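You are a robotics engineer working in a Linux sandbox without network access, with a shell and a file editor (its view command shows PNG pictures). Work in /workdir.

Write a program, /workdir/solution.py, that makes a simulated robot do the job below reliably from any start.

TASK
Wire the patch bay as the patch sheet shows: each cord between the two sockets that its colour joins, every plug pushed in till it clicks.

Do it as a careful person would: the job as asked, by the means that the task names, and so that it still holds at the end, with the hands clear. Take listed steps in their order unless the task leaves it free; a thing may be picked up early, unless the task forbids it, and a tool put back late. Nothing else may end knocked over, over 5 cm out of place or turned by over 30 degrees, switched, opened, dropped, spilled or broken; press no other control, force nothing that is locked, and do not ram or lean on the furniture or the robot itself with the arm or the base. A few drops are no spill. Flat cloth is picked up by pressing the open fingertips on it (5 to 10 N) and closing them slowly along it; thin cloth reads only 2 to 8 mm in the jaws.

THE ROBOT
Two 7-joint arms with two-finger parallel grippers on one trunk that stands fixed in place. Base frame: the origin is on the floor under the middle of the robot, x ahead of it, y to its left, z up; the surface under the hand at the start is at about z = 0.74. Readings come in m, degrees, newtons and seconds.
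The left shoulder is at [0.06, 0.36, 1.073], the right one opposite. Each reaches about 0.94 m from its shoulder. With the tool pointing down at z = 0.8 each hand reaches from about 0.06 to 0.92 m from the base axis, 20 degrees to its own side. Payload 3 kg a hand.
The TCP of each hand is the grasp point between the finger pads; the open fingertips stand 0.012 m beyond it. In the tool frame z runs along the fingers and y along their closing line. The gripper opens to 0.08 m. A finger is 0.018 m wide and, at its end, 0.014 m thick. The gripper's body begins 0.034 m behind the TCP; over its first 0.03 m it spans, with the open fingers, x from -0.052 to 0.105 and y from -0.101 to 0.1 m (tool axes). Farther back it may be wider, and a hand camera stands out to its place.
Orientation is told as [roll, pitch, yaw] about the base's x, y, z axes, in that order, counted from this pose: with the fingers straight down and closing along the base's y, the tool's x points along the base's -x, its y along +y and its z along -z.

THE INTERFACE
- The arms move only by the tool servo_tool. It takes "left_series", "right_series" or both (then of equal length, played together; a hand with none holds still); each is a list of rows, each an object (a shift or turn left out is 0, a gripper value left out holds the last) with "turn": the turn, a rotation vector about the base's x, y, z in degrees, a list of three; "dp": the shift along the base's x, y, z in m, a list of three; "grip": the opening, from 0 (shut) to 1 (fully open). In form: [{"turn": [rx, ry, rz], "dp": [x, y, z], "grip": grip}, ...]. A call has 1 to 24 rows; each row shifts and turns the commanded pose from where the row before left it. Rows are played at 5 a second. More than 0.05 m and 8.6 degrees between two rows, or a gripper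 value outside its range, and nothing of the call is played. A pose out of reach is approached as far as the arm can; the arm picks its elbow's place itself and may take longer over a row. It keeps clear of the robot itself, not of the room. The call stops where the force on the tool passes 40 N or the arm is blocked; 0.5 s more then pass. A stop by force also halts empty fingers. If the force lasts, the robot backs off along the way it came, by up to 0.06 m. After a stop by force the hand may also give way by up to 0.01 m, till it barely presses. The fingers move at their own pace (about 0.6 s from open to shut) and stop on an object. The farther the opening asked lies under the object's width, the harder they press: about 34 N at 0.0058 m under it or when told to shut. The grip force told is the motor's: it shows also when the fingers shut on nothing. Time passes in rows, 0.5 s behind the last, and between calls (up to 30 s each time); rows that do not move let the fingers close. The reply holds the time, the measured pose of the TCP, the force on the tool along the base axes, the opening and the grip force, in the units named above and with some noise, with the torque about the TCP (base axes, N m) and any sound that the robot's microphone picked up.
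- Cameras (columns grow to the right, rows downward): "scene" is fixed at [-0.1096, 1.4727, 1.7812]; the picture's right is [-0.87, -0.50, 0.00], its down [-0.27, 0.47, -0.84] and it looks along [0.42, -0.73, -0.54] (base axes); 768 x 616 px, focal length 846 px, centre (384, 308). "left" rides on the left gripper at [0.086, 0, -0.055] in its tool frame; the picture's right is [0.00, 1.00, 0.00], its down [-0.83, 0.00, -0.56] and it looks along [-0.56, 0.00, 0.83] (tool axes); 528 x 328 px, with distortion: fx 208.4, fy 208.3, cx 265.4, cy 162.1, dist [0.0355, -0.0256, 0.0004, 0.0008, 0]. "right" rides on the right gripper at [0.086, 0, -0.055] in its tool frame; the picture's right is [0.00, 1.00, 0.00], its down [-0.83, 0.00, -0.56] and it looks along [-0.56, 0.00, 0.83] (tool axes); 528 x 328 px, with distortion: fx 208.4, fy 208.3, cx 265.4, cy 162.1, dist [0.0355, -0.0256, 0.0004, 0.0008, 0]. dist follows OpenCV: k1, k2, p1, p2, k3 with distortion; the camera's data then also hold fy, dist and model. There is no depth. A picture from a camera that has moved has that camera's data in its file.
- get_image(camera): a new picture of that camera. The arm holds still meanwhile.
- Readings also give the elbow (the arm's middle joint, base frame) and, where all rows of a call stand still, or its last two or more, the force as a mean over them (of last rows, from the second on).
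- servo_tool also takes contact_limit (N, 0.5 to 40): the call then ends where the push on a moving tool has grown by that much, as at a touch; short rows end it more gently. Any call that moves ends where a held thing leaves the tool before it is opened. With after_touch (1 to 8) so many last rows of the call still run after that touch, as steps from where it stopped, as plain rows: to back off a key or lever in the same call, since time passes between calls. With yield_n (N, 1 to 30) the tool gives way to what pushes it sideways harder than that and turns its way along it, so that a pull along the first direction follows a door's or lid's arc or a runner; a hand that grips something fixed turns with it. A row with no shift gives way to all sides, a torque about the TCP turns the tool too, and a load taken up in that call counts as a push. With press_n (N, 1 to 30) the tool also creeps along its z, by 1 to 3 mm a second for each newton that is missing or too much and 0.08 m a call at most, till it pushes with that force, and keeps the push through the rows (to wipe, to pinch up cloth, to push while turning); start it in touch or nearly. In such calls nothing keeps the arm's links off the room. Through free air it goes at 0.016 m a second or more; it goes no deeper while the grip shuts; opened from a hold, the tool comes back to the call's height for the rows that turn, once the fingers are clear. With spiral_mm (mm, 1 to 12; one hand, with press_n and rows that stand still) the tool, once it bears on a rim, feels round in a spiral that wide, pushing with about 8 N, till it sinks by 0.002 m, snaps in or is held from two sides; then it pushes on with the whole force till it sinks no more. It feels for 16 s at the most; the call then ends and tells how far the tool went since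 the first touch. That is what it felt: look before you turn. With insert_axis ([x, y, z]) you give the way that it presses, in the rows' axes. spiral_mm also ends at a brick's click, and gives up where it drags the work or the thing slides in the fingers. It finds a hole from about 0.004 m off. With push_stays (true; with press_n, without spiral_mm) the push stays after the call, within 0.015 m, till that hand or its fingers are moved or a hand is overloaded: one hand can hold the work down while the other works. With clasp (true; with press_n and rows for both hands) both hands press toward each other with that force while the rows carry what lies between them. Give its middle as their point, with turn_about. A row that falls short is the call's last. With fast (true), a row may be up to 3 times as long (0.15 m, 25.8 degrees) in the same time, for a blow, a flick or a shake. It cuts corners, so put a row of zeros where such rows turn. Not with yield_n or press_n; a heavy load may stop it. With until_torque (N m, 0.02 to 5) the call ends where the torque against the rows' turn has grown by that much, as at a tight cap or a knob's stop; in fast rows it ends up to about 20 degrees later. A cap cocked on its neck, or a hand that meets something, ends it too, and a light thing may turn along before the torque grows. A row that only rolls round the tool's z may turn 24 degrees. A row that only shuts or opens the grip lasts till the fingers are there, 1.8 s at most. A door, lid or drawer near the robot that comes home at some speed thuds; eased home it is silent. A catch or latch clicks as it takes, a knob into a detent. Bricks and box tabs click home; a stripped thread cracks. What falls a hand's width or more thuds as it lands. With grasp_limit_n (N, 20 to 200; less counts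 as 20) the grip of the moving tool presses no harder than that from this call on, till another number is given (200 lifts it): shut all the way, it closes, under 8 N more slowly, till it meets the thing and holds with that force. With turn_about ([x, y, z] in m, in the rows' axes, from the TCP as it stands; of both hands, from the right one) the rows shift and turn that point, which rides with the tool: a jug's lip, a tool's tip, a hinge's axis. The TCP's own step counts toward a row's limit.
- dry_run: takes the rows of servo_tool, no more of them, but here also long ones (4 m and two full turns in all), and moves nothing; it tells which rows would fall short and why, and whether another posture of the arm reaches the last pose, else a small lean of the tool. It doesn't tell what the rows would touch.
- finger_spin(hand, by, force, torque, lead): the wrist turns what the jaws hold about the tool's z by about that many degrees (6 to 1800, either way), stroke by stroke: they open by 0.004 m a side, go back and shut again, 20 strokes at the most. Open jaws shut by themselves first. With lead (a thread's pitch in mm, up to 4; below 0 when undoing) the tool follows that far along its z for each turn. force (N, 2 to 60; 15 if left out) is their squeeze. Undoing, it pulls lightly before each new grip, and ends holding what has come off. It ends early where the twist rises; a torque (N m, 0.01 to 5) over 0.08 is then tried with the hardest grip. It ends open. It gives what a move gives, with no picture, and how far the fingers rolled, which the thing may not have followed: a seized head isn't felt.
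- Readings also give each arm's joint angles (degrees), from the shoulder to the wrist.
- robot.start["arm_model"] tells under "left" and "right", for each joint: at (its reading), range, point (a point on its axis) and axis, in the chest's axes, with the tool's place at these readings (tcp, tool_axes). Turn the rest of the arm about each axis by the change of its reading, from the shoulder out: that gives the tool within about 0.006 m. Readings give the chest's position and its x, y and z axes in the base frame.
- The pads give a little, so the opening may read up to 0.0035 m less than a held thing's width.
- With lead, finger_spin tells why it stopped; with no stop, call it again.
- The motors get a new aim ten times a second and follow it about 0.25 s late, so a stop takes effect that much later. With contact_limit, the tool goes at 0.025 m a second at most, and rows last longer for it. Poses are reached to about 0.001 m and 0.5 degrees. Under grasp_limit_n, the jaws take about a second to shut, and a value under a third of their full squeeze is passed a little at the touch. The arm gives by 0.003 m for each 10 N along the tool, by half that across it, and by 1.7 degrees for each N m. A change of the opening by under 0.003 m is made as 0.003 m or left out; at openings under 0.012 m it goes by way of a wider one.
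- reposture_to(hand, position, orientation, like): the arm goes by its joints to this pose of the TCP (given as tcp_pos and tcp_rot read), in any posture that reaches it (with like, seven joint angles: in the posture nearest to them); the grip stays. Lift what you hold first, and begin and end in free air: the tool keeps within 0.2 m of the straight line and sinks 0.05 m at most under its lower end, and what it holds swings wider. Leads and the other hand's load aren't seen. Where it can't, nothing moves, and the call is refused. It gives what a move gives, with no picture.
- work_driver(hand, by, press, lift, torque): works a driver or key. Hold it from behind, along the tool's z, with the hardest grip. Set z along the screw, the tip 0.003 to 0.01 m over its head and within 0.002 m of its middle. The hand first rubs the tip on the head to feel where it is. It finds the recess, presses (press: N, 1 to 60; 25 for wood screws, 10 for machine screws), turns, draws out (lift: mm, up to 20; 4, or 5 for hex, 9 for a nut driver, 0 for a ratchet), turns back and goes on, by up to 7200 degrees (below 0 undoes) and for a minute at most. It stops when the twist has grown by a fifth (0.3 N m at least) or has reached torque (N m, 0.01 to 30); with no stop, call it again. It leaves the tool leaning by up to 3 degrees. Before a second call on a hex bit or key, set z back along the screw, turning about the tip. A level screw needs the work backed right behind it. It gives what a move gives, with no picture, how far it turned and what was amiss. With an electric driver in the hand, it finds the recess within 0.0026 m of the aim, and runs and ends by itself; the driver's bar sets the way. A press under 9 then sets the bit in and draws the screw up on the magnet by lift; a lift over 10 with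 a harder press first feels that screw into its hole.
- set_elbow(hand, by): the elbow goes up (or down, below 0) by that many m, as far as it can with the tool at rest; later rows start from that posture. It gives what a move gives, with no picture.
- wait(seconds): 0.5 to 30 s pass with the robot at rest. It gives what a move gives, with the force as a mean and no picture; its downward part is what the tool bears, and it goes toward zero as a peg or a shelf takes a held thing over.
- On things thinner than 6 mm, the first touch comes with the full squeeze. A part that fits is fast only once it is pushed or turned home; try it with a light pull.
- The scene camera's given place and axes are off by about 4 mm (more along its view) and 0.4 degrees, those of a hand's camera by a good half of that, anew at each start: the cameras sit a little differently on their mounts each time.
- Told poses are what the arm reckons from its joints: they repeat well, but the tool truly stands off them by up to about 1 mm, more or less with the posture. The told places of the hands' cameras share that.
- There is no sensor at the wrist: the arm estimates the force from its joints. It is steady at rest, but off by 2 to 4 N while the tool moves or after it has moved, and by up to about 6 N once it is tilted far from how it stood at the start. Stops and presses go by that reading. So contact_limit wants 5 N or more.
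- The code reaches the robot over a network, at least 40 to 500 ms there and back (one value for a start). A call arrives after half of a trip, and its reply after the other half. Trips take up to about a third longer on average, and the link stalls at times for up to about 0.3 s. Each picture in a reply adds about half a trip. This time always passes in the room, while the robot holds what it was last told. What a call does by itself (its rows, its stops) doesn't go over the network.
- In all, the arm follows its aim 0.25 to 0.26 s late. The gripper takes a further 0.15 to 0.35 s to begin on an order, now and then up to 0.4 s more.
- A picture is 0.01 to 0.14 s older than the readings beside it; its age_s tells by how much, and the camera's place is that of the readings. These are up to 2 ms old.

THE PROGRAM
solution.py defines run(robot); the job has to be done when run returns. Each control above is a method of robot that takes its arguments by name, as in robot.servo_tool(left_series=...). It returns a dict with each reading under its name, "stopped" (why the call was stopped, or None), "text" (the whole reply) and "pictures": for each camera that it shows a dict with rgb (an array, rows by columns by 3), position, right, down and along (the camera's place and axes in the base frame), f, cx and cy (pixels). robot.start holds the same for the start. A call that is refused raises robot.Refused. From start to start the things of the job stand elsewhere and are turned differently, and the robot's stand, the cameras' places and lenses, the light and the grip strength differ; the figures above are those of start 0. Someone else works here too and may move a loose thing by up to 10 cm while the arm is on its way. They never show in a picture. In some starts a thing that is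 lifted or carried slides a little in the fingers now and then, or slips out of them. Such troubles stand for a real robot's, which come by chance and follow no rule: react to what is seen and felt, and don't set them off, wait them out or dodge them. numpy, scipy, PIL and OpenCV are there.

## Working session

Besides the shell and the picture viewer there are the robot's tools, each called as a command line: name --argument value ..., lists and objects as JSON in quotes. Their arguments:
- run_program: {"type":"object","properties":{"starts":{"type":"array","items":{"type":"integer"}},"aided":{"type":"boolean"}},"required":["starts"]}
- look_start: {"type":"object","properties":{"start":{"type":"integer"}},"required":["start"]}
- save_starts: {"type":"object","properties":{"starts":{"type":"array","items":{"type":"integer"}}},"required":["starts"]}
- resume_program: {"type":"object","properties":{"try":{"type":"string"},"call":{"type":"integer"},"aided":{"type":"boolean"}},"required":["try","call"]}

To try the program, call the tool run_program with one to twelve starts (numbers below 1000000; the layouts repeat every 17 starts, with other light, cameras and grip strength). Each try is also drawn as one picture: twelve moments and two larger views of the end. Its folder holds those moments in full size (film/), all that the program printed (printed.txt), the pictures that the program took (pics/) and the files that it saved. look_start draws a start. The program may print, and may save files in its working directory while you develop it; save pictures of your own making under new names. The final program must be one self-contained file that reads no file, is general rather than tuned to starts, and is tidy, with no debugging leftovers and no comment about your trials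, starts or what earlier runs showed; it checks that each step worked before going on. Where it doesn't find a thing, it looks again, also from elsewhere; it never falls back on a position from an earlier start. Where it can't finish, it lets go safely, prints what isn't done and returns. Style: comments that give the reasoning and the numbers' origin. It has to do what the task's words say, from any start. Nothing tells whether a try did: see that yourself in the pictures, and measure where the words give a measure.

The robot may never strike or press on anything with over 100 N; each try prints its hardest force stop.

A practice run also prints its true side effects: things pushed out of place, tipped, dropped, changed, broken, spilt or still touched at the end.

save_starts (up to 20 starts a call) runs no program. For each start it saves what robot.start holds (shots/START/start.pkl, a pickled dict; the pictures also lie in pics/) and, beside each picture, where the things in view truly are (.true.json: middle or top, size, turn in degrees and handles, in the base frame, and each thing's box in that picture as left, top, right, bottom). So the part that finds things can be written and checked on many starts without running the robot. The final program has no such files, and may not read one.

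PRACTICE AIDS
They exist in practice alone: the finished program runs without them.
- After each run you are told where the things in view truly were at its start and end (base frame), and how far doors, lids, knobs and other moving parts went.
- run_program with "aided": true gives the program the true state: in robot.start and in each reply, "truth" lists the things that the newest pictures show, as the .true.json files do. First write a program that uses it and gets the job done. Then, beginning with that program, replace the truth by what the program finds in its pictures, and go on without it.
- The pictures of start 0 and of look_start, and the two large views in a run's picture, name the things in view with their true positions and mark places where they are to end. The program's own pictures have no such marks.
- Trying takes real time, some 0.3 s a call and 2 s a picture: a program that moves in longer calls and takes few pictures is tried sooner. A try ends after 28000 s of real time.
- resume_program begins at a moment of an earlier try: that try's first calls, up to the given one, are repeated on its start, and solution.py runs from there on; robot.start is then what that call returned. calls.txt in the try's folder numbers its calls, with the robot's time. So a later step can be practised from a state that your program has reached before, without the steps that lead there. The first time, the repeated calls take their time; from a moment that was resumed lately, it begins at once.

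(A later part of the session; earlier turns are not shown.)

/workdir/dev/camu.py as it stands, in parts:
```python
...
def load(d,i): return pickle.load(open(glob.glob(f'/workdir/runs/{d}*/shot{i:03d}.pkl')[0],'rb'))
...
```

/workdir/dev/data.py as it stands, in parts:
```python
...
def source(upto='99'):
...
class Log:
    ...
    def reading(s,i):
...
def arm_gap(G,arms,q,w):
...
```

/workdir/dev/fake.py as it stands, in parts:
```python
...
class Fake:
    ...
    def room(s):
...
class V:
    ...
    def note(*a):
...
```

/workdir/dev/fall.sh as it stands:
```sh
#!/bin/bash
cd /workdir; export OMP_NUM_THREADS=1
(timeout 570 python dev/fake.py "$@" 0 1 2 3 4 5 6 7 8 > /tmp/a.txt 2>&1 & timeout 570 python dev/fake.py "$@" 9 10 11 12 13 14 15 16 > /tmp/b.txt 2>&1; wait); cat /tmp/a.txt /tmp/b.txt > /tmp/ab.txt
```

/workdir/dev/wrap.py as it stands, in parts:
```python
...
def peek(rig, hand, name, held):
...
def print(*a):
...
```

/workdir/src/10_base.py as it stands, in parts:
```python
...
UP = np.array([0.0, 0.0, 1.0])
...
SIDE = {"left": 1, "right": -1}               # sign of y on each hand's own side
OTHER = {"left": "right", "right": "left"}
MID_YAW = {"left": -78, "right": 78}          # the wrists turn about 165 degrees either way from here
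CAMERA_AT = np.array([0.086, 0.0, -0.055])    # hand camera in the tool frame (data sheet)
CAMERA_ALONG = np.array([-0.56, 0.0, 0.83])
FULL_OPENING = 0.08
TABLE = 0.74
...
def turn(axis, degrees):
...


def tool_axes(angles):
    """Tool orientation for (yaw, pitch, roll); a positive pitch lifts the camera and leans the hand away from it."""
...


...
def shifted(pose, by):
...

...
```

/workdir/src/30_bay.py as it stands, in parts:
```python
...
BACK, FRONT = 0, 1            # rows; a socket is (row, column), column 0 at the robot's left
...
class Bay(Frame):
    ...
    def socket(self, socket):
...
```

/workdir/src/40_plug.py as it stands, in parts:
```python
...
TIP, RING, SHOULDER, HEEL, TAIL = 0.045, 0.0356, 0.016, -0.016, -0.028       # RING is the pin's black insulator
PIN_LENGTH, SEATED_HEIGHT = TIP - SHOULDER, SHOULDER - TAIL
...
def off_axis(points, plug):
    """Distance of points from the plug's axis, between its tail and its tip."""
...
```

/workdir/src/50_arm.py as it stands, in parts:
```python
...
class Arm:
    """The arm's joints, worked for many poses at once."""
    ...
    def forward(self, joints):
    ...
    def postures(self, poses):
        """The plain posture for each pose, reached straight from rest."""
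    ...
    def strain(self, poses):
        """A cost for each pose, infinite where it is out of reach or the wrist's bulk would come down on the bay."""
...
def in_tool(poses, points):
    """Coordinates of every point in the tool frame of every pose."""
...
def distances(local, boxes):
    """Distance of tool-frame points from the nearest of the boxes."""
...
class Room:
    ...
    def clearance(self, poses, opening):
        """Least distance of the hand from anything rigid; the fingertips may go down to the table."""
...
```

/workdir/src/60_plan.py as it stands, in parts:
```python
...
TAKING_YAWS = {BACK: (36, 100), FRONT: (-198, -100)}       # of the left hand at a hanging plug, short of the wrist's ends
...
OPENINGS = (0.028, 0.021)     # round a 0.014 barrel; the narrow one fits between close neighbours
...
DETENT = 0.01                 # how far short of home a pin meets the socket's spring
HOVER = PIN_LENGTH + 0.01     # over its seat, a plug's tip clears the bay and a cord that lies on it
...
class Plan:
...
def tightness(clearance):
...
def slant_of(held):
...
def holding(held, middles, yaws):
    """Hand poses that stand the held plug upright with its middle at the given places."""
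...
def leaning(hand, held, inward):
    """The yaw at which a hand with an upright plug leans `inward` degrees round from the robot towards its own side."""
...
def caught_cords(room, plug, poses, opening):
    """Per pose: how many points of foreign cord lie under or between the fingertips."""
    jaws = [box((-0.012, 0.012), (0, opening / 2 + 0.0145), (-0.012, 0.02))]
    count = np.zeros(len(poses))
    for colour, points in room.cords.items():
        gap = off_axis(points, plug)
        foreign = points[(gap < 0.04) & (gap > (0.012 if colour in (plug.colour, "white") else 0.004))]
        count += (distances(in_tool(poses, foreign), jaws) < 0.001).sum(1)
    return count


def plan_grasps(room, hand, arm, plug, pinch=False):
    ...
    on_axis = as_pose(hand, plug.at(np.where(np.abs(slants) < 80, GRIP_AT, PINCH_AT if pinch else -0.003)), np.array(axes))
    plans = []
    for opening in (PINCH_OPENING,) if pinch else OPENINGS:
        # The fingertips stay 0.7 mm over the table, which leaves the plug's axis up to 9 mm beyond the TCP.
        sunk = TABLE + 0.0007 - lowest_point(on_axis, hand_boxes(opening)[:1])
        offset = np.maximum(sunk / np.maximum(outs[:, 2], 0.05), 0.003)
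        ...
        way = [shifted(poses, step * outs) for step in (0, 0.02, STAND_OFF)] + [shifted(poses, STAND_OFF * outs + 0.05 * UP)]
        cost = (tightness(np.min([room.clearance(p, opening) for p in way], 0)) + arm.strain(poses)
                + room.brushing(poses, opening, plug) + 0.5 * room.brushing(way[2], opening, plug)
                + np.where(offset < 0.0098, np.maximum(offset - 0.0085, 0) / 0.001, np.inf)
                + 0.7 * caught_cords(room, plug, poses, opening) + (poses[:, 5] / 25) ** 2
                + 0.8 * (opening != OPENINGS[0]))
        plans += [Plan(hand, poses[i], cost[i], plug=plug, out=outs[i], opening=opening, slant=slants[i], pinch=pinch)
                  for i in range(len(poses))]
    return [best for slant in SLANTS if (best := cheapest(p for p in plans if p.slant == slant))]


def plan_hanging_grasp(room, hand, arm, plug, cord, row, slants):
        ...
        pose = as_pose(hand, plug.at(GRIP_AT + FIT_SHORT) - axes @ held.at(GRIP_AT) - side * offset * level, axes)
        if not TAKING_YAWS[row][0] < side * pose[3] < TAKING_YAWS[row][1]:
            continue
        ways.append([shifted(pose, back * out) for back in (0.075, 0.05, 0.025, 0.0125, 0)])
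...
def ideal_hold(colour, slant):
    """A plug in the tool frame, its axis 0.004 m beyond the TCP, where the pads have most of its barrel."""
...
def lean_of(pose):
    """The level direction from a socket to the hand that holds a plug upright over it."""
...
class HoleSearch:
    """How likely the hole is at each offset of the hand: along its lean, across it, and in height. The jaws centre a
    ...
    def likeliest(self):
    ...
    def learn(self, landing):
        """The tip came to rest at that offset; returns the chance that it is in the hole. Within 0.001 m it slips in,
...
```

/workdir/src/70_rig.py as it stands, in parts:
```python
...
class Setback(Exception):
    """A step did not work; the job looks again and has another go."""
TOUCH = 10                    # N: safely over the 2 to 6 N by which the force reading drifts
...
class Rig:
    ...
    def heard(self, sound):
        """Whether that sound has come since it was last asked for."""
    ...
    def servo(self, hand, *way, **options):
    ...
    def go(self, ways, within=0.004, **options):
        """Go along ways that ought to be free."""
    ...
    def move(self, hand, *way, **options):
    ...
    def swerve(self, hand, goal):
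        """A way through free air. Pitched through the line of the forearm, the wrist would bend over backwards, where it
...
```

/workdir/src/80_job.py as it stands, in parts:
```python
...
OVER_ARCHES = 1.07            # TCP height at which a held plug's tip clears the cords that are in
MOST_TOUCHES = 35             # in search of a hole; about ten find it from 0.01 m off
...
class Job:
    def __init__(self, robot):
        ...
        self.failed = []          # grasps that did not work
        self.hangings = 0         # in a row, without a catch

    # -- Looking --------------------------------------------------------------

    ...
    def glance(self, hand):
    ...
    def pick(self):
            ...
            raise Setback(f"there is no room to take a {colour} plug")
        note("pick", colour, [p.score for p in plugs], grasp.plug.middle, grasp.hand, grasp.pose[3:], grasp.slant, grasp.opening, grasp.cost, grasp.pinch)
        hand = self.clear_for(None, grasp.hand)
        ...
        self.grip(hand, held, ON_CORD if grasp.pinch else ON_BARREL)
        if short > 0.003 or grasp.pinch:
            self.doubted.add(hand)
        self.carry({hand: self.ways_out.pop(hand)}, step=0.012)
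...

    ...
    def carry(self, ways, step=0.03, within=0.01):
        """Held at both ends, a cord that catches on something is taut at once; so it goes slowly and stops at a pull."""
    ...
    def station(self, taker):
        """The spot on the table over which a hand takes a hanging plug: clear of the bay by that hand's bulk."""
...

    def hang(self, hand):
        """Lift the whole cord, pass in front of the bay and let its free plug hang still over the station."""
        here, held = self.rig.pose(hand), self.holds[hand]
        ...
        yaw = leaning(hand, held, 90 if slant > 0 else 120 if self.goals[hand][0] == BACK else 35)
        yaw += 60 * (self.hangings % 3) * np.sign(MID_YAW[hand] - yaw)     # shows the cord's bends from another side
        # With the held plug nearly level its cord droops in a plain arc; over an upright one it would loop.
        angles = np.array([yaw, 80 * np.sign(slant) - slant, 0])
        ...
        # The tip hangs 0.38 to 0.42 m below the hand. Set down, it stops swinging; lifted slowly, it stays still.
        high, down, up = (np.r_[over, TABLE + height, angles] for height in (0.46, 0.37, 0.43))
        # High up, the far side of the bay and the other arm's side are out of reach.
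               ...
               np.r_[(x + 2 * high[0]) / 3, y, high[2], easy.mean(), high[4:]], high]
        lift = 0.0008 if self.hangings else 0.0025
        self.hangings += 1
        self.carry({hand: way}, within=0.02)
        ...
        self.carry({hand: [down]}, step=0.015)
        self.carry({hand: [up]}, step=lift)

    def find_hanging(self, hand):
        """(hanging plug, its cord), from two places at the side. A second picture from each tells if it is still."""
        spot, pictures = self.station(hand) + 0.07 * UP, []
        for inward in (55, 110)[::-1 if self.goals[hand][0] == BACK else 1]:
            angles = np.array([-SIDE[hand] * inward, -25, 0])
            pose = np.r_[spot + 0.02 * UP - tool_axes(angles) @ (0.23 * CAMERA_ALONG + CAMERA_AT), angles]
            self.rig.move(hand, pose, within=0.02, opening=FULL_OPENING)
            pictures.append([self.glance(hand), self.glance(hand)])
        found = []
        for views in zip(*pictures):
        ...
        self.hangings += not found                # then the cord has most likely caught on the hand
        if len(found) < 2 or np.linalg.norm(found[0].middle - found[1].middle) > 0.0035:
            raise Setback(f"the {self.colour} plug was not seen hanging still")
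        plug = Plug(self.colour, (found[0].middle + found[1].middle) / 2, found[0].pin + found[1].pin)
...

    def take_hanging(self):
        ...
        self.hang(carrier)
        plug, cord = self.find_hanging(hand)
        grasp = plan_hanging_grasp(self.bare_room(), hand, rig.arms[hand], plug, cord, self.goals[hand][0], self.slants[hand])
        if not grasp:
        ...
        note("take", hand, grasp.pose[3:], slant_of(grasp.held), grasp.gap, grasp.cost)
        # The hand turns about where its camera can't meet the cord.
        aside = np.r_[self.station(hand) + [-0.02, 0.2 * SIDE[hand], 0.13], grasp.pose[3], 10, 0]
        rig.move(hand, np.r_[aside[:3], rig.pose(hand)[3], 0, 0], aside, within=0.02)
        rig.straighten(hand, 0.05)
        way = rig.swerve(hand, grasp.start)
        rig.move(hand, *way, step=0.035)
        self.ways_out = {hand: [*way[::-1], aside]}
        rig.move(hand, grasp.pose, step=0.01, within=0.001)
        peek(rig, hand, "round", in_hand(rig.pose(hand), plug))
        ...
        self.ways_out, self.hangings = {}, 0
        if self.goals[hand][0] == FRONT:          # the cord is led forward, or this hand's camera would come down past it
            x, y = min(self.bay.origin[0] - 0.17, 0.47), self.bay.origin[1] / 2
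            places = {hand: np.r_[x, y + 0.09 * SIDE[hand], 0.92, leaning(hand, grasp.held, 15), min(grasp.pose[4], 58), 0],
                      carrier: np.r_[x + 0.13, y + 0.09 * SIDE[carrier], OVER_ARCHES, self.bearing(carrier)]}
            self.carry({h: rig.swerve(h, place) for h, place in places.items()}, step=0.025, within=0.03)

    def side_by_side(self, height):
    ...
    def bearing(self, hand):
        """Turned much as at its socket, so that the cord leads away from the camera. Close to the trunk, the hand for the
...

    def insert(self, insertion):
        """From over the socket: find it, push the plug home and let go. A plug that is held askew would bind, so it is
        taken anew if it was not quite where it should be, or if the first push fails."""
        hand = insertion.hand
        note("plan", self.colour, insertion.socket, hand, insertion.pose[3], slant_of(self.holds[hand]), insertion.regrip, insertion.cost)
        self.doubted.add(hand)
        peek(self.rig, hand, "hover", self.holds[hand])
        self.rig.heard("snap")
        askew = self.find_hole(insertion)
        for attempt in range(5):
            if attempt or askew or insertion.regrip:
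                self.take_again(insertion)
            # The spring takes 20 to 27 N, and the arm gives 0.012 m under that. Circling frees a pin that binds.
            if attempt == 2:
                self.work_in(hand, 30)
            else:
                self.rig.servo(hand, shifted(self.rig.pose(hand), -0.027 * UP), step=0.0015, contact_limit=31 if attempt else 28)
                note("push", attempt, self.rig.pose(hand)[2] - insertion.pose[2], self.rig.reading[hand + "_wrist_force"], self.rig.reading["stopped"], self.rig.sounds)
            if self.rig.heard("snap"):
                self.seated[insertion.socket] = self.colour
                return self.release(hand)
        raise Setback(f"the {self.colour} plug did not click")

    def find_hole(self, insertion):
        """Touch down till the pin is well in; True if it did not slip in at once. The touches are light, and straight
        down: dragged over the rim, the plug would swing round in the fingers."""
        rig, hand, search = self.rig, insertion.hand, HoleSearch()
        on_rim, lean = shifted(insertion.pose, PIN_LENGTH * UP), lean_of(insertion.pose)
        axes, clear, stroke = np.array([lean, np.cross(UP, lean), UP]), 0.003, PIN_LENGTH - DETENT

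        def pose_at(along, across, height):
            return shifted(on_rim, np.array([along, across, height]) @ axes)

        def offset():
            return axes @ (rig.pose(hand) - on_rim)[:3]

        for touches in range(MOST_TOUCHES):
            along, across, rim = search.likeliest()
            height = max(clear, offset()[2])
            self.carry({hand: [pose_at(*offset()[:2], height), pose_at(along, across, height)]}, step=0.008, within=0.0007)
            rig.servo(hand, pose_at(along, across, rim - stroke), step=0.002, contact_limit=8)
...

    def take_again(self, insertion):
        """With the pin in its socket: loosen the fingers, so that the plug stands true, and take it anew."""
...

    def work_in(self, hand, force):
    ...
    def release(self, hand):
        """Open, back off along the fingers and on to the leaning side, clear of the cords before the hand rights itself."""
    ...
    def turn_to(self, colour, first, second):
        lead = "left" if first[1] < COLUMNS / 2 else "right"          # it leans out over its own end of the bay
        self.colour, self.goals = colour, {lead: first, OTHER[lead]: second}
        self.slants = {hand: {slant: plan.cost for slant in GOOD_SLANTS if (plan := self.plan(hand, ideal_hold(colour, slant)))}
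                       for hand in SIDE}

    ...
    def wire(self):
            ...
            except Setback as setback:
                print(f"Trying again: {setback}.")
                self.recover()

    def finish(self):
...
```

View /workdir/v/m.png

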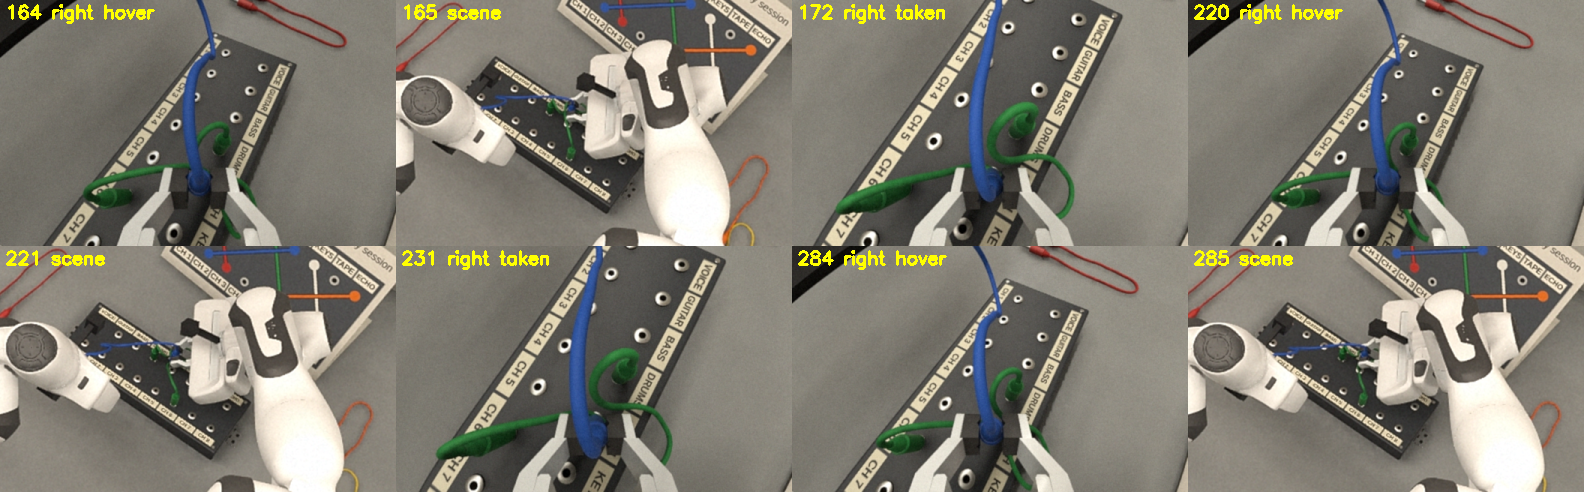

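```bash
cd /workdir && python - <<'EOF'
def sub(f,*pairs):
    s=open(f).read()
    for a,b in pairs:
        assert s.count(a)==1,(f,a,s.count(a)); s=s.replace(a,b)
    open(f,'w').write(s)
sub('src/60_plan.py',
('''    """Per pose: how many points of foreign cord lie under or between the fingertips."""
''','''    """Per pose: how many points of other cords lie under or between the fingertips. The pins shine like white cord."""
'''),
('''        gap = off_axis(points, plug)
        foreign = points[(gap < 0.04) & (gap > (0.012 if colour in (plug.colour, "white") else 0.004))]
        count += (distances(in_tool(poses, foreign), jaws) < 0.001).sum(1)
''','''        if colour != plug.colour:
            gap = off_axis(points, plug)
            near = points[(gap < 0.04) & (gap > (0.012 if colour == "white" else 0.004))]
            count += (distances(in_tool(poses, near), jaws) < 0.001).sum(1)
'''),
('''        cost = (tightness(np.min([room.clearance(p, opening) for p in way], 0)) + arm.strain(poses)
''','''        caught = caught_cords(room, plug, poses, opening)
        shared = caught >= 3      # 0.015 m of another cord: it may come along
        cost = (tightness(np.min([room.clearance(p, opening) for p in way], 0)) + arm.strain(poses)
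'''),
('''                + 0.7 * caught_cords(room, plug, poses, opening) + (poses[:, 5] / 25) ** 2
                + 0.8 * (opening != OPENINGS[0]))
        plans += [Plan(hand, poses[i], cost[i], plug=plug, out=outs[i], opening=opening, slant=slants[i], pinch=pinch)
                  for i in range(len(poses))]
''','''                + 0.7 * caught + 4 * shared + (poses[:, 5] / 25) ** 2 + 0.8 * (opening != OPENINGS[0]))
        plans += [Plan(hand, poses[i], cost[i], plug=plug, out=outs[i], opening=opening, slant=slants[i], pinch=pinch,
                       shared=shared[i]) for i in range(len(poses))]
'''),
('''        if not TAKING_YAWS[row][0] < side * pose[3] < TAKING_YAWS[row][1]:
''','''        if pose[4] < 40 or not TAKING_YAWS[row][0] < side * pose[3] < TAKING_YAWS[row][1]:
'''))
sub('src/80_job.py',
('''        self.hangings = 0         # in a row, without a catch
''','''        self.hangings = 0         # in a row, without a catch
        self.setbacks = 0         # with the cord in work
'''),
('''grasp.opening, grasp.cost, grasp.pinch)''','''grasp.opening, grasp.cost, grasp.pinch, grasp.shared)'''),
('''        if short > 0.003 or grasp.pinch:
''','''        if short > 0.003 or grasp.pinch or grasp.shared:          # this hand then lets go again, in front of the bay
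'''),
('''        yaw += 60 * (self.hangings % 3) * np.sign(MID_YAW[hand] - yaw)     # shows the cord's bends from another side
''','''        # What has failed is tried differently: steps of the golden ratio never repeat themselves.
        variety = 0.618 * self.setbacks % 1
        yaw += 70 * variety * np.sign(MID_YAW[hand] - yaw)        # shows the cord's bends from another side
'''),
('''for height in (0.46, 0.37, 0.43))''','''for height in (0.46, 0.37 - 0.03 * variety, 0.43))'''),
('''        lift = 0.0008 if self.hangings else 0.0025
''',''),
('''        self.carry({hand: [up]}, step=lift)
''','''        self.carry({hand: [up]}, step=0.0008 if self.setbacks else 0.0025)
'''),
('''        for inward in (55, 110)[::-1 if self.goals[hand][0] == BACK else 1]:
            angles = np.array([-SIDE[hand] * inward, -25, 0])
            pose = np.r_[spot + 0.02 * UP - tool_axes(angles) @ (0.23 * CAMERA_ALONG + CAMERA_AT), angles]
            self.rig.move(hand, pose, within=0.02, opening=FULL_OPENING)
            pictures.append([self.glance(hand), self.glance(hand)])
''','''        # Pitched back, the wrist keeps off the other hand; near its shoulder the arm can fold only so far.
        for inward, pitch in ((55, -25), (110, -40))[::-1 if self.goals[hand][0] == BACK else 1]:
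            angles = np.array([-SIDE[hand] * inward, pitch, 0])
            camera = spot + turn(UP, angles[0]) @ [-0.197, 0, 0.138]
            self.rig.move(hand, np.r_[camera - tool_axes(angles) @ CAMERA_AT, angles], within=0.02, opening=FULL_OPENING)
            pictures.append([self.glance(hand), self.glance(hand)])
        self.rig.move(hand, self.aside(hand, 0.2, angles[0]), within=0.02)
'''),
('''        if len(found) < 2 or np.linalg.norm(found[0].middle - found[1].middle) > 0.0035:
''','''        if len(found) < 2 or np.linalg.norm(found[0].middle - found[1].middle) > min(0.0035 + 0.001 * self.setbacks, 0.007):
'''),
('''    def hang(self, hand):
''','''    def aside(self, taker, distance, yaw):
        """A pose beside the station, where the hand can turn about without its camera meeting the cord."""
        return np.r_[self.station(taker) + [-0.02, distance * SIDE[taker], 0.13], yaw, 0, 0]

    def hang(self, hand):
'''),
('''        plug, cord = self.find_hanging(hand)
''','''        self.ways_out = {hand: [self.aside(hand, 0.33, -60 * SIDE[hand])]}
        plug, cord = self.find_hanging(hand)
'''),
('''        # The hand turns about where its camera can't meet the cord.
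        aside = np.r_[self.station(hand) + [-0.02, 0.2 * SIDE[hand], 0.13], grasp.pose[3], 10, 0]
        rig.move(hand, np.r_[aside[:3], rig.pose(hand)[3], 0, 0], aside, within=0.02)
''','''        aside = self.aside(hand, 0.2, grasp.pose[3]) + [0, 0, 0, 0, 10, 0]
        self.ways_out = {hand: [self.aside(hand, 0.33, grasp.pose[3])]}
        rig.move(hand, aside, within=0.02)
'''),
('''        self.ways_out = {hand: [*way[::-1], aside]}
''','''        self.ways_out[hand][:0] = [*way[::-1], aside]
'''),
('''        if self.goals[hand][0] == FRONT:          # the cord is led forward, or this hand's camera would come down past it
            x, y = min(self.bay.origin[0] - 0.17, 0.47), self.bay.origin[1] / 2
            places = {hand: np.r_[x, y + 0.09 * SIDE[hand], 0.92, leaning(hand, grasp.held, 15), min(grasp.pose[4], 58), 0],
                      carrier: np.r_[x + 0.13, y + 0.09 * SIDE[carrier], OVER_ARCHES, self.bearing(carrier)]}
            self.carry({h: rig.swerve(h, place) for h, place in places.items()}, step=0.025, within=0.03)
''','''        self.lead_clear(hand, carrier)

    def lead_clear(self, taker, carrier):
        """The cord runs up beside the taker's camera. It is led out in front of that camera before the hands come level,
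        or it would hook behind it."""
        x, y, _ = self.bay.origin
        if self.goals[taker][0] == FRONT:
            place = np.array([min(x - 0.17, 0.47), y / 2 + 0.09 * SIDE[taker], 0.92])
            places = {taker: np.r_[place, leaning(taker, self.holds[taker], 15), min(self.rig.pose(taker)[4], 58), 0],
                      carrier: np.r_[place + [0.13, 0.18 * SIDE[carrier], 0.15], self.bearing(carrier)]}
        else:
            place = np.array([x - 0.16, y / 2 + 0.02 * SIDE[taker], 0.9])
            places = {taker: np.r_[place, self.bearing(taker)],
                      carrier: np.r_[place + [-0.11, 0.09 * SIDE[carrier], 0.25], self.rig.pose(carrier)[3:]]}
        self.carry({hand: self.rig.swerve(hand, place) for hand, place in places.items()}, step=0.025, within=0.03)
'''),
('''        self.colour, self.goals = colour, {lead: first, OTHER[lead]: second}
''','''        self.setbacks *= colour == self.colour
        self.colour, self.goals = colour, {lead: first, OTHER[lead]: second}
'''),
('''                print(f"Trying again: {setback}.")
''','''                print(f"Trying again: {setback}.")
                self.setbacks += 1
'''))
s=open('src/80_job.py').read()
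a=s.index('    def insert(self'); b=s.index('    def take_again(self')
s=s[:a]+'''    def insert(self, insertion):
        """From over the socket: find it, push the plug home and let go."""
        hand = insertion.hand
        note("plan", self.colour, insertion.socket, hand, insertion.pose[3], slant_of(self.holds[hand]), insertion.regrip, insertion.cost)
        self.doubted.add(hand)
        peek(self.rig, hand, "hover", self.holds[hand])
        self.rig.heard("snap")
        for sweep in (0, 0.018, 0.024):           # a neighbour's barrel is met at 0.029
            if sweep:
                self.draw_out(insertion)
            if self.push_home(insertion, self.find_hole(insertion, sweep)):
                self.seated[insertion.socket] = self.colour
                return self.release(hand)
        raise Setback(f"the {self.colour} plug did not click")

    def push_home(self, insertion, askew):
        """True at the click. A plug that is held askew would bind, so it is taken anew if it was not quite where it
        should be, or if the first push fails. The spring takes 20 to 27 N, and the arm gives 0.012 m under that."""
        hand = insertion.hand
        for attempt in range(3):
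            if attempt or askew or insertion.regrip:
                self.take_again(insertion)
            if attempt == 2:
                self.work_in(hand, 30)
            else:
                self.rig.servo(hand, shifted(self.rig.pose(hand), -0.027 * UP), step=0.0015, contact_limit=28 + 3 * attempt)
                note("push", attempt, self.rig.pose(hand)[2] - insertion.pose[2], self.rig.reading[hand + "_wrist_force"], self.rig.reading["stopped"], self.rig.sounds)
            if self.rig.heard("snap"):
                return True
        return False

    def draw_out(self, insertion):
        """A plug that won't go home most likely has a cord under its shoulder. It is lifted till that cord slips off."""
        hand = insertion.hand
        self.take_again(insertion)
        insertion.pose = holding(self.holds[hand], self.bay.socket(insertion.socket) + SHOULDER * UP, insertion.pose[3])
        insertion.regrip = False
        self.carry({hand: [shifted(insertion.pose, (HOVER + 0.05) * UP)]}, step=0.004)
        self.rig.heard("pop")
        peek(self.rig, hand, "hover", self.holds[hand])

    def find_hole(self, insertion, sweep):
        """Touch down till the pin is well in; True if it did not slip in at once. The touches are light, and straight
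        down: dragged over the rim, the plug would swing round in the fingers. With a sweep, the tip first feels the
        height of the socket's nut and, just over it, pushes any cord that far away in a spiral."""
        rig, hand, search = self.rig, insertion.hand, HoleSearch()
        on_rim, lean = shifted(insertion.pose, PIN_LENGTH * UP), lean_of(insertion.pose)
        axes, clear, stroke = np.array([lean, np.cross(UP, lean), UP]), 0.003, PIN_LENGTH - DETENT

        def pose_at(along, across, height):
            return shifted(on_rim, np.array([along, across, height]) @ axes)

        def offset():
            return axes @ (rig.pose(hand) - on_rim)[:3]

        def touch(along, across):
            nonlocal clear
            height = max(clear, offset()[2])
            self.carry({hand: [pose_at(*offset()[:2], height), pose_at(along, across, height)]}, step=0.008, within=0.0007)
            rig.servo(hand, pose_at(along, across, search.likeliest()[2] - stroke), step=0.002, contact_limit=8)
            clear = max(clear, offset()[2] + 0.005)
            return search.learn(offset())

        if sweep:
            for angle in (0, 120, 240):
                touch(*0.005 * turn(UP, angle)[:2, 0])
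                note("feel", np.round(offset() * 1e3, 1), np.round(search.likeliest() * 1e3, 1))
            height = search.likeliest()[2] + 0.001
            spiral = [pose_at(*share * sweep * turn(UP, 1080 * share)[:2, 0], height) for share in np.linspace(0, 1, 37)]
            rig.servo(hand, pose_at(*offset()[:2], height), *spiral, step=0.013, contact_limit=TOUCH)
            peek(self.rig, hand, "hover", self.holds[hand])
        for touches in range(MOST_TOUCHES):
            along, across, _ = search.likeliest()
            chance = touch(along, across)
            note("peck", np.round(offset() * 1e3, 1), chance, np.round(search.likeliest() * 1e3, 1))
            rim = search.likeliest()[2]
            if chance > 0.93:
                if jammed := offset()[2] > rim - 0.014:       # the plug leans: bring the hand back over its tip
                    rig.servo(hand, pose_at(0.3 * along, across, rim - stroke), step=0.002, contact_limit=12)
                    note("ease", np.round(offset() * 1e3, 1))
                if offset()[2] > rim - 0.012:
                    self.work_in(hand, 10)
                if offset()[2] < rim - 0.008:
                    self.holds[hand].middle += rim * self.holds[hand].pin
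                    return jammed or touches > 0
        raise Setback(f"the {self.colour} plug did not find its socket")

'''+s[b:]
open('src/80_job.py','w').write(s)
EOF
time GAP=0.004 bash dev/fall.sh; grep -v "gap" /tmp/ab.txt | cut -c1-190 | head -70; grep -c gap /tmp/ab.txt
```

```text
    299 orange All cords are wired.
== 0: calls 299 sim 1071 cpu 17
      green l take_hanging/find_hanging miss 0.017 31 [0.47 0.1  0.95] [-97 -37   1] [ 118   11  -95  141   68   51 -123]
      green l take_hanging/straighten elbow 1.000 35 [0.44 0.22 0.87] [93 10  0] [ 129    3 -108  156   30   23   86]
    96 blue Trying again: the blue cord hangs in the hand's way.
    113 blue Trying again: the blue cord hangs in the hand's way.
    352 orange All cords are wired.
== 1: calls 352 sim 1249 cpu 19
    295 orange All cords are wired.
== 2: calls 295 sim 1060 cpu 17
      white l pick q7 -206.304 112 [0.41 0.41 0.76] [-195  -24    0] [  31   25  -31  147   12   35 -206]
      white l pick/grip/set_opening q7 -206.304 113 [0.41 0.41 0.76] [-195  -24    0] [  31   25  -31  147   12   35 -206]
    314 orange All cords are wired.
== 3: calls 314 sim 1131 cpu 18
      blue r take_hanging/straighten elbow 1.000 97 [ 0.45 -0.2   0.87] [-66  10   0] [ 92   8 -69 150  34  32  60]
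      white r take_hanging/straighten elbow 1.000 143 [ 0.45 -0.2   0.87] [-80  10   0] [ 95   7 -71 151  35  28  73]
      red r take_hanging miss 0.013 235 [ 0.44 -0.17  0.86] [184  17   2] [  24    4   -4  156  -54    7 -112]
    283 orange All cords are wired.
== 4: calls 283 sim 1031 cpu 16
    295 orange All cords are wired.
== 5: calls 295 sim 1058 cpu 16
    299 orange All cords are wired.
== 6: calls 299 sim 1063 cpu 16
    302 orange All cords are wired.
== 7: calls 302 sim 1103 cpu 18
      white r take_hanging/straighten elbow 1.000 139 [ 0.39 -0.12  0.87] [-95  10   0] [ 147    3 -108  158   31   19  104]
      red l pick q7 -207.168 214 [0.43 0.38 0.76] [-203  -24    0] [  35   27  -30  144   10   36 -207]
      red l pick/grip/set_opening q7 -207.168 215 [0.43 0.38 0.76] [-203  -24    0] [  35   27  -30  144   10   36 -207]
    319 orange All cords are wired.
== 8: calls 319 sim 1139 cpu 18
      green l take_hanging/straighten swing 1.000 32 [0.44 0.12 0.87] [59 10  0] [ 164   -8 -135  147    9   28   80]
      green l let_go/side_by_side/straighten elbow 1.000 38 [0.51 0.08 0.93] [75 66  0] [ 152  -24 -135  130   65   57   41]
      green l let_go/side_by_side/straighten swing 1.000 38 [0.51 0.08 0.93] [75 66  0] [ 152  -24 -135  130   65   57   41]
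      green l take_hanging/hang miss 0.013 45 [0.51 0.08 0.95] [29 30  0] [ 164  -22 -137  116   11   66   49]
      white r take_hanging/find_hanging miss 0.013 141 [ 0.47 -0.11  0.95] [ 96 -36   0] [ 122    9  -99  142   65   49 -121]
      white r take_hanging/straighten elbow 1.000 145 [ 0.44 -0.22  0.87] [-81  10   0] [ 124    2 -103  155   27   26   77]
    304 orange All cords are wired.
== 9: calls 304 sim 1101 cpu 18
      orange l take_hanging miss 0.011 273 [0.43 0.12 0.86] [-196   17   -2] [  31    5   -5  155  -51    6 -120]
    185 yellow Trying again: the yellow cord hangs in the hand's way.
    327 orange All cords are wired.
== 10: calls 327 sim 1173 cpu 18
      blue r pick q6 -14.181 66 [ 0.57 -0.32  0.76] [ -7 -20   0] [ 20  34 -20 140 -29 -14  42]
      blue r pick/grip/set_opening q6 -14.181 67 [ 0.57 -0.32  0.76] [ -7 -20   0] [ 20  34 -20 140 -29 -14  42]
      yellow l recover/shake_out/straighten elbow 1.000 189 [0.44 0.28 0.98] [-60   0   0] [ 164   23 -150  154   15   47  -59]
      yellow l recover/shake_out/straighten swing 1.000 189 [0.44 0.28 0.98] [-60   0   0] [ 164   23 -150  154   15   47  -59]
      yellow l recover/shake_out miss 0.035 189 [0.45 0.28 0.98] [-56 -23   0] [ 164   25 -154  160   51   37  -86]
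    291 orange All cords are wired.
== 11: calls 291 sim 1047 cpu 17
    295 orange All cords are wired.
== 12: calls 295 sim 1063 cpu 17
      green l pick q7 -207.422 21 [0.45 0.37 0.76] [-205  -24    0] [  33   28  -28  140    8   38 -207]
      green l pick/grip/set_opening q7 -207.422 22 [0.45 0.37 0.76] [-205  -24    0] [  33   28  -28  140    8   38 -207]
    316 orange All cords are wired.
== 13: calls 316 sim 1144 cpu 17
      green l take_hanging/find_hanging q4 171.367 30 [0.36 0.12 0.93] [-55 -25   0] [ 51 -19  -6 171  38   4 -48]
      white l take_hanging/hang q7 -207.440 134 [0.42 0.58 1.2 ] [-178  -14    0] [ -34  -16    5  115   -5   93 -207]
      white r take_hanging/straighten elbow 1.000 144 [ 0.39 -0.1   0.87] [-68  10   0] [107   5 -67 152  33  27  78]
    332 orange All cords are wired.
== 14: calls 332 sim 1182 cpu 18
    326 orange All cords are wired.
== 15: calls 326 sim 1167 cpu 18
    311 orange All cords are wired.
== 16: calls 311 sim 1115 cpu 18
      blue l take_hanging/straighten elbow 1.000 78 [0.45 0.17 0.87] [-158   10    0] [ 102    8  -72  154    0   17 -128]
      white l pick/travel q7 -209.000 129 [0.52 0.4  1.03] [-216  -24   -2] [   9    0   -7  124  -15   76 -209]
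      white l pick/travel miss 0.020 129 [0.52 0.4  1.03] [-216  -24   -2] [   9    0   -7  124  -15   76 -209]
      white l pick q7 -206.795 133 [0.52 0.4  0.82] [-220  -24    0] [   7   22   -7  130  -17   48 -207]
      white l pick/grip/set_opening q7 -205.087 132 [0.52 0.4  0.76] [-220  -24    0] [   7   31   -7  128  -18   41 -205]
32
real	2m35.586s
user	4m53.216s
sys	0m0.531s
```

```bash
cd /workdir && grep -E "gap|==" /tmp/ab.txt | cut -c1-170; GAP=0.004 python dev/fake.py -t 26 42 lr 8 | cut -c1-200 | head -20
```

```text
== 0: calls 299 sim 1071 cpu 17
      blue r take_hanging/find_hanging gap rplate -1.009 74 [ 0.44 -0.    0.94] [ 76 -31   0] [ 95   3 -49 143  65  18 -89]
      white r take_hanging/find_hanging gap rplate -1.008 122 [ 0.44 -0.    0.94] [ 76 -31   0] [ 80   2 -34 143  63  18 -88]
== 1: calls 352 sim 1249 cpu 19
      blue l take_hanging gap lplate -0.997 79 [0.45 0.04 0.83] [-149   58    0] [ 40  26  16 131 -84  66 -26]
      blue l take_hanging/grip/set_opening gap lplate -0.997 80 [0.45 0.04 0.83] [-149   58    0] [ 40  26  16 131 -84  66 -26]
      blue r take_hanging/find_hanging gap rplate -1.046 111 [ 0.46 -0.01  0.95] [ 89 -34   0] [  67    4  -28  138   64   31 -105]
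      white r take_hanging/find_hanging gap rplate -1.012 175 [ 0.45 -0.    0.95] [ 83 -33   0] [ 79   3 -36 141  65  24 -97]
== 2: calls 295 sim 1060 cpu 17
      blue r take_hanging/find_hanging gap rplate -1.008 76 [ 0.39 -0.03  0.94] [ 76 -31   0] [ 62  -6 -12 152  65  13 -88]
      white r take_hanging/find_hanging gap rplate -1.008 121 [ 0.4  -0.03  0.95] [ 83 -33   0] [ 89  -8 -43 151  60  16 -94]
== 3: calls 314 sim 1131 cpu 18
      blue r take_hanging/find_hanging gap rplate -1.030 93 [ 0.45 -0.08  0.94] [ 76 -31   0] [ 133   25  -99  147   82   43 -105]
      blue r take_hanging gap rplate -1.002 95 [ 0.45 -0.2   0.87] [-58   9   0] [110  52 -86 144  73  67  29]
      white r take_hanging/find_hanging gap rplate -1.031 139 [ 0.45 -0.08  0.94] [ 76 -31   0] [ 136   19 -101  147   79   38 -104]
      white r take_hanging gap rplate -1.000 141 [ 0.45 -0.2   0.87] [-56   8   0] [110  50 -86 145  71  63  28]
== 4: calls 283 sim 1031 cpu 16
      blue r take_hanging/find_hanging gap rplate -1.003 75 [ 0.4  -0.05  0.95] [ 83 -33   0] [ 86 -12 -44 155  55  15 -93]
      white r take_hanging/find_hanging gap rplate -1.007 119 [ 0.4  -0.05  0.95] [ 83 -33   0] [ 86 -12 -44 155  55  15 -93]
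== 5: calls 295 sim 1058 cpu 16
      blue r take_hanging/find_hanging gap rplate -1.018 77 [ 0.44 -0.05  0.94] [ 76 -31   0] [ 58  -3 -17 148  62  18 -92]
      white r take_hanging/find_hanging gap rplate -1.014 121 [ 0.44 -0.05  0.94] [ 76 -31   0] [ 87  -5 -46 149  58  16 -90]
== 6: calls 299 sim 1063 cpu 16
      blue r take_hanging/find_hanging gap rplate -1.007 78 [ 0.4  -0.05  0.95] [ 83 -33   0] [ 85 -11 -43 154  56  16 -94]
      white r take_hanging/find_hanging gap rplate -1.007 123 [ 0.4  -0.05  0.95] [ 83 -33   0] [ 87 -12 -44 155  56  15 -93]
== 7: calls 302 sim 1103 cpu 18
      white r take_hanging/find_hanging gap rplate -1.022 135 [ 0.39 -0.    0.94] [ 76 -31   0] [149  19 -99 147  83  29 -95]
== 8: calls 319 sim 1139 cpu 18
      blue r take_hanging/find_hanging gap rplate -1.005 96 [ 0.45 -0.1   0.95] [ 83 -33   0] [ 91 -13 -60 152  46  20 -95]
      white r take_hanging/find_hanging gap rplate -1.034 141 [ 0.44 -0.1   0.94] [ 76 -31   0] [ 138   27 -105  150   83   45 -107]
      white r take_hanging gap rplate -1.010 143 [ 0.44 -0.22  0.87] [-66   9   0] [111  52 -88 148  75  65  33]
== 9: calls 304 sim 1101 cpu 18
      blue r take_hanging/find_hanging gap rplate -1.009 94 [ 0.39 -0.08  0.94] [ 76 -31   0] [ 68 -13 -25 159  58  13 -88]
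== 10: calls 327 sim 1173 cpu 18
      blue r take_hanging/find_hanging gap rplate -1.019 95 [ 0.44 -0.08  0.94] [ 76 -31   0] [ 39  -5  -1 151  63  20 -95]
== 11: calls 291 sim 1047 cpu 17
      blue l take_hanging gap arms -1.001 81 [ 0.39 -0.06  0.84] [-135   47   15] [ 47  26  17 126 -74  60 -21]
      white r take_hanging/find_hanging gap rplate -1.006 121 [ 0.4  -0.08  0.95] [ 83 -33   0] [ 82 -15 -44 158  51  15 -92]
== 12: calls 295 sim 1063 cpu 17
      blue r take_hanging/find_hanging gap rplate -1.004 74 [ 0.4  -0.    0.95] [ 83 -33   0] [ 90  -4 -42 148  64  17 -94]
      white r take_hanging/find_hanging gap rplate -1.004 122 [ 0.4  -0.    0.95] [ 83 -33   0] [ 89  -4 -41 148  64  17 -94]
== 13: calls 316 sim 1144 cpu 17
== 14: calls 332 sim 1182 cpu 18
      blue r take_hanging/find_hanging gap rplate -1.016 117 [ 0.39 -0.08  0.94] [ 76 -31   0] [ 46 -12  -3 158  66  17 -93]
== 15: calls 326 sim 1167 cpu 18
      blue r take_hanging/find_hanging gap rplate -1.010 108 [ 0.39 -0.03  0.94] [ 76 -31   0] [ 49  -6   0 152  67  14 -89]
== 16: calls 311 sim 1115 cpu 18
      blue r take_hanging/find_hanging gap rplate -1.015 95 [ 0.44 -0.05  0.94] [ 76 -31   0] [ 50  -3  -9 148  62  19 -92]
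      white r take_hanging/find_hanging gap rplate -1.013 140 [ 0.44 -0.05  0.94] [ 76 -31   0] [ 90  -5 -49 149  58  16 -89]
26 take_hanging/hang/straighten [0.36 0.55 1.15] [0 0 0] [  0 -42 -26 141 -17  78 -16] [ 0.46 -0.15  1.2 ] [ 90 -30   0] [ 32 -27 -13 132  24  66 -78]
27            take_hanging/hang [0.36 0.55 1.15] [0 0 0] [  0 -42 -26 141 -17  78 -16] [ 0.46 -0.15  1.11] [ 90 -30   0] [ 34 -24 -14 142  28  54 -85]
28            take_hanging/hang [0.36 0.55 1.15] [0 0 0] [  0 -42 -26 141 -17  78 -16] [ 0.46 -0.15  1.17] [ 90 -30   0] [ 33 -27 -13 135  25  62 -80]
29    take_hanging/find_hanging [0.49 0.01 0.96] [-110  -40    0] [ 144  -23 -111  130   30   37 -103] [ 0.46 -0.15  1.17] [ 90 -30   0] [ 33 -27 -13 135  25  62 -80]
30    take_hanging/find_hanging [ 0.41 -0.    0.93] [-55 -25   0] [ 161   -1 -112  151   25    4  -30] [ 0.46 -0.15  1.17] [ 90 -30   0] [ 33 -27 -13 135  25  62 -80]
31    take_hanging/find_hanging [0.44 0.12 0.87] [-55   0   0] [ 158   -9 -128  147  -15   28  -12] [ 0.46 -0.15  1.17] [ 90 -30   0] [ 33 -27 -13 135  25  62 -80]
32                 take_hanging [0.44 0.12 0.87] [59 10  0] [ 164   -8 -135  147    9   28   80] [ 0.46 -0.15  1.17] [ 90 -30   0] [ 33 -27 -13 135  25  62 -80]
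33                 take_hanging [ 0.51 -0.03  0.84] [59 65 -1] [ 157  -57 -126  114   31   44   53] [ 0.46 -0.15  1.17] [ 90 -30   0] [ 33 -27 -13 135  25  62 -80]
34                 take_hanging [ 0.47 -0.09  0.83] [59 65 -1] [ 163  -60 -124  115   33   36   54] [ 0.46 -0.15  1.17] [ 90 -30   0] [ 33 -27 -13 135  25  62 -80]
35 ake_hanging/grip/set_opening [ 0.47 -0.09  0.83] [59 65 -1] [ 163  -60 -124  115   33   36   54] [ 0.46 -0.15  1.17] [ 90 -30   0] [ 33 -27 -13 135  25  62 -80]
36      take_hanging/lead_clear [ 0.5  -0.03  0.9 ] [75 66  0] [ 146  -52 -113  126   44   28   54] [ 0.39 -0.12  1.15] [ 90 -30   0] [ 34 -36  -7 146  27  57 -74]
37          let_go/side_by_side [0.51 0.08 0.93] [75 66  0] [ 129  -43 -110  132   42   41   54] [ 0.45 -0.17  0.93] [ 90 -20   0] [ 36  -8 -13 153  34  31 -96]
38 t_go/side_by_side/straighten [0.51 0.08 0.93] [75 66  0] [ 152  -24 -135  130   65   57   41] [ 0.45 -0.17  0.93] [ 90 -20   0] [ 36  -8 -13 153  34  31 -96]
39                       let_go [0.51 0.08 0.93] [75 66  0] [ 152  -24 -135  130   65   57   41] [ 0.45 -0.17  0.76] [90  0  0] [ 44  23 -13 147  26  12 -84]
40           let_go/set_opening [0.51 0.08 0.93] [75 66  0] [ 152  -24 -135  130   65   57   41] [ 0.45 -0.17  0.76] [90  0  0] [ 44  23 -13 147  26  12 -84]
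41        let_go/shake_out/rise [0.51 0.08 0.93] [75 66  0] [ 152  -24 -135  130   65   57   41] [ 0.45 -0.17  0.98] [90  0  0] [ 56 -14 -31 147 -10  46 -57]
42  let_go/shake_out/straighten [0.51 0.08 0.93] [75 66  0] [ 152  -24 -135  130   65   57   41] [ 0.45 -0.17  0.98] [90  0  0] [ 20 -12   5 147   2  45 -66]
    319 orange All cords are wired.
== 8: calls 319 sim 1139 cpu 17
      green l take_hanging/straighten swing 1.000 32 [0.44 0.12 0.87] [59 10  0] [ 164   -8 -135  147    9   28   80]
```

```bash
cd /workdir && cat > dev/looks.py <<'EOF'
from data import *
G=source(); globals().update({k:v for k,v in G.items() if not k.startswith('__')})
lay,wiring=pickle.load(open('dev/lay.pkl','rb'))
def run(looks,dist,VAR):
  W={}
  for n in (3,7,8,13,14,0):
    st=pickle.load(open(f'shots/{n}/start.pkl','rb')); arms={h:Arm(st,h) for h in SIDE}; x,y=lay[n][0][:2]
    for h in SIDE:
      c=OTHER[h]
      for row in (BACK,FRONT):
        S=np.array([min(x-(.2 if row==BACK else .15),.47),y/2+.03*SIDE[c],TABLE]); P=[]
        for inward,pitch in looks:
            a=np.array([-SIDE[h]*inward,pitch,0]); P.append(np.r_[S+.07*UP+turn(UP,a[0])@[-dist,0,.138]-tool_axes(a)@CAMERA_AT,a])
        Q,_,miss=arms[h].postures(np.array(P)); path=np.linspace(Q[0],Q[1],7)
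        W[h,'miss']=min(W.get((h,'miss'),9),-miss.max()); W[h,'q4']=min(W.get((h,'q4'),9),-Q[:,3].max()/1000)
        W[h,'cord']=min(W.get((h,'cord'),9),np.linalg.norm((arms[h].forward(path)[2]-S)[:,:2],axis=1).min())
        for slant in (-66,90):
          for v in (0,VAR/2,VAR):
            held=ideal_hold('x',slant); yaw=leaning(c,held,90 if slant>0 else 120 if row==FRONT else 35); yaw+=v*np.sign(MID_YAW[c]-yaw)
            pose=np.r_[(S-.075*np.sign(slant)*turn(UP,yaw)[:,0])[:2],1.17,yaw,80*np.sign(slant)-slant,0]; qc=arms[c].postures(pose[None])[0][0]
            g=[arm_gap(G,arms,{h:q,c:qc},{h:.08,c:.013})[0] for q in path]
            for k,val in (('a',g[0]),('mid',min(g[1:-1])),('b',g[-1])): W[h,k+str(int(v>0))]=min(W.get((h,k+str(int(v>0))),9),val)
  print(looks,dist,VAR)
  for h in SIDE: print('  ',h,' '.join(f'{k[1]} {v*1e3:.0f}' for k,v in W.items() if k[0]==h))
run([(55,-25),(110,-25)],.197,120)
run([(55,-25),(110,-25)],.197,70)
run([(55,-25),(110,-40)],.197,70)
run([(65,-35),(120,-35)],.197,70)
run([(65,-25),(120,-25)],.23,70)
run([(65,-30),(115,-35)],.22,70)
EOF
python dev/looks.py
```

```text
[(55, -25), (110, -25)] 0.197 120
   left miss -0 q4 -172 cord 74 a0 60 mid0 52 b0 83 a1 21 mid1 9 b1 13
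   right miss -0 q4 -167 cord 74 a0 39 mid0 -32 b0 -7 a1 -9 mid1 -55 b1 -58
[(55, -25), (110, -25)] 0.197 70
   left miss -0 q4 -172 cord 74 a0 60 mid0 52 b0 83 a1 36 mid1 15 b1 24
   right miss -0 q4 -167 cord 74 a0 39 mid0 -32 b0 -7 a1 22 mid1 -57 b1 -52
[(55, -25), (110, -40)] 0.197 70
   left miss -0 q4 -172 cord 79 a0 60 mid0 57 b0 107 a1 36 mid1 25 b1 33
   right miss -0 q4 -167 cord 79 a0 39 mid0 -25 b0 31 a1 22 mid1 -58 b1 -44
[(65, -35), (120, -35)] 0.197 70
   left miss -0 q4 -173 cord 51 a0 83 mid0 52 b0 93 a1 64 mid1 9 b1 24
   right miss -0 q4 -167 cord 51 a0 -17 mid0 -34 b0 7 a1 -30 mid1 -65 b1 -57
[(65, -25), (120, -25)] 0.23 70
   left miss -6 q4 -174 cord 93 a0 98 mid0 79 b0 97 a1 67 mid1 25 b1 33
   right miss -0 q4 -170 cord 93 a0 34 mid0 -15 b0 11 a1 11 mid1 -55 b1 -58
[(65, -30), (115, -35)] 0.22 70
   left miss -7 q4 -174 cord 85 a0 101 mid0 78 b0 113 a1 72 mid1 28 b1 39
   right miss -0 q4 -169 cord 85 a0 14 mid0 -17 b0 31 a1 -6 mid1 -62 b1 -41
```

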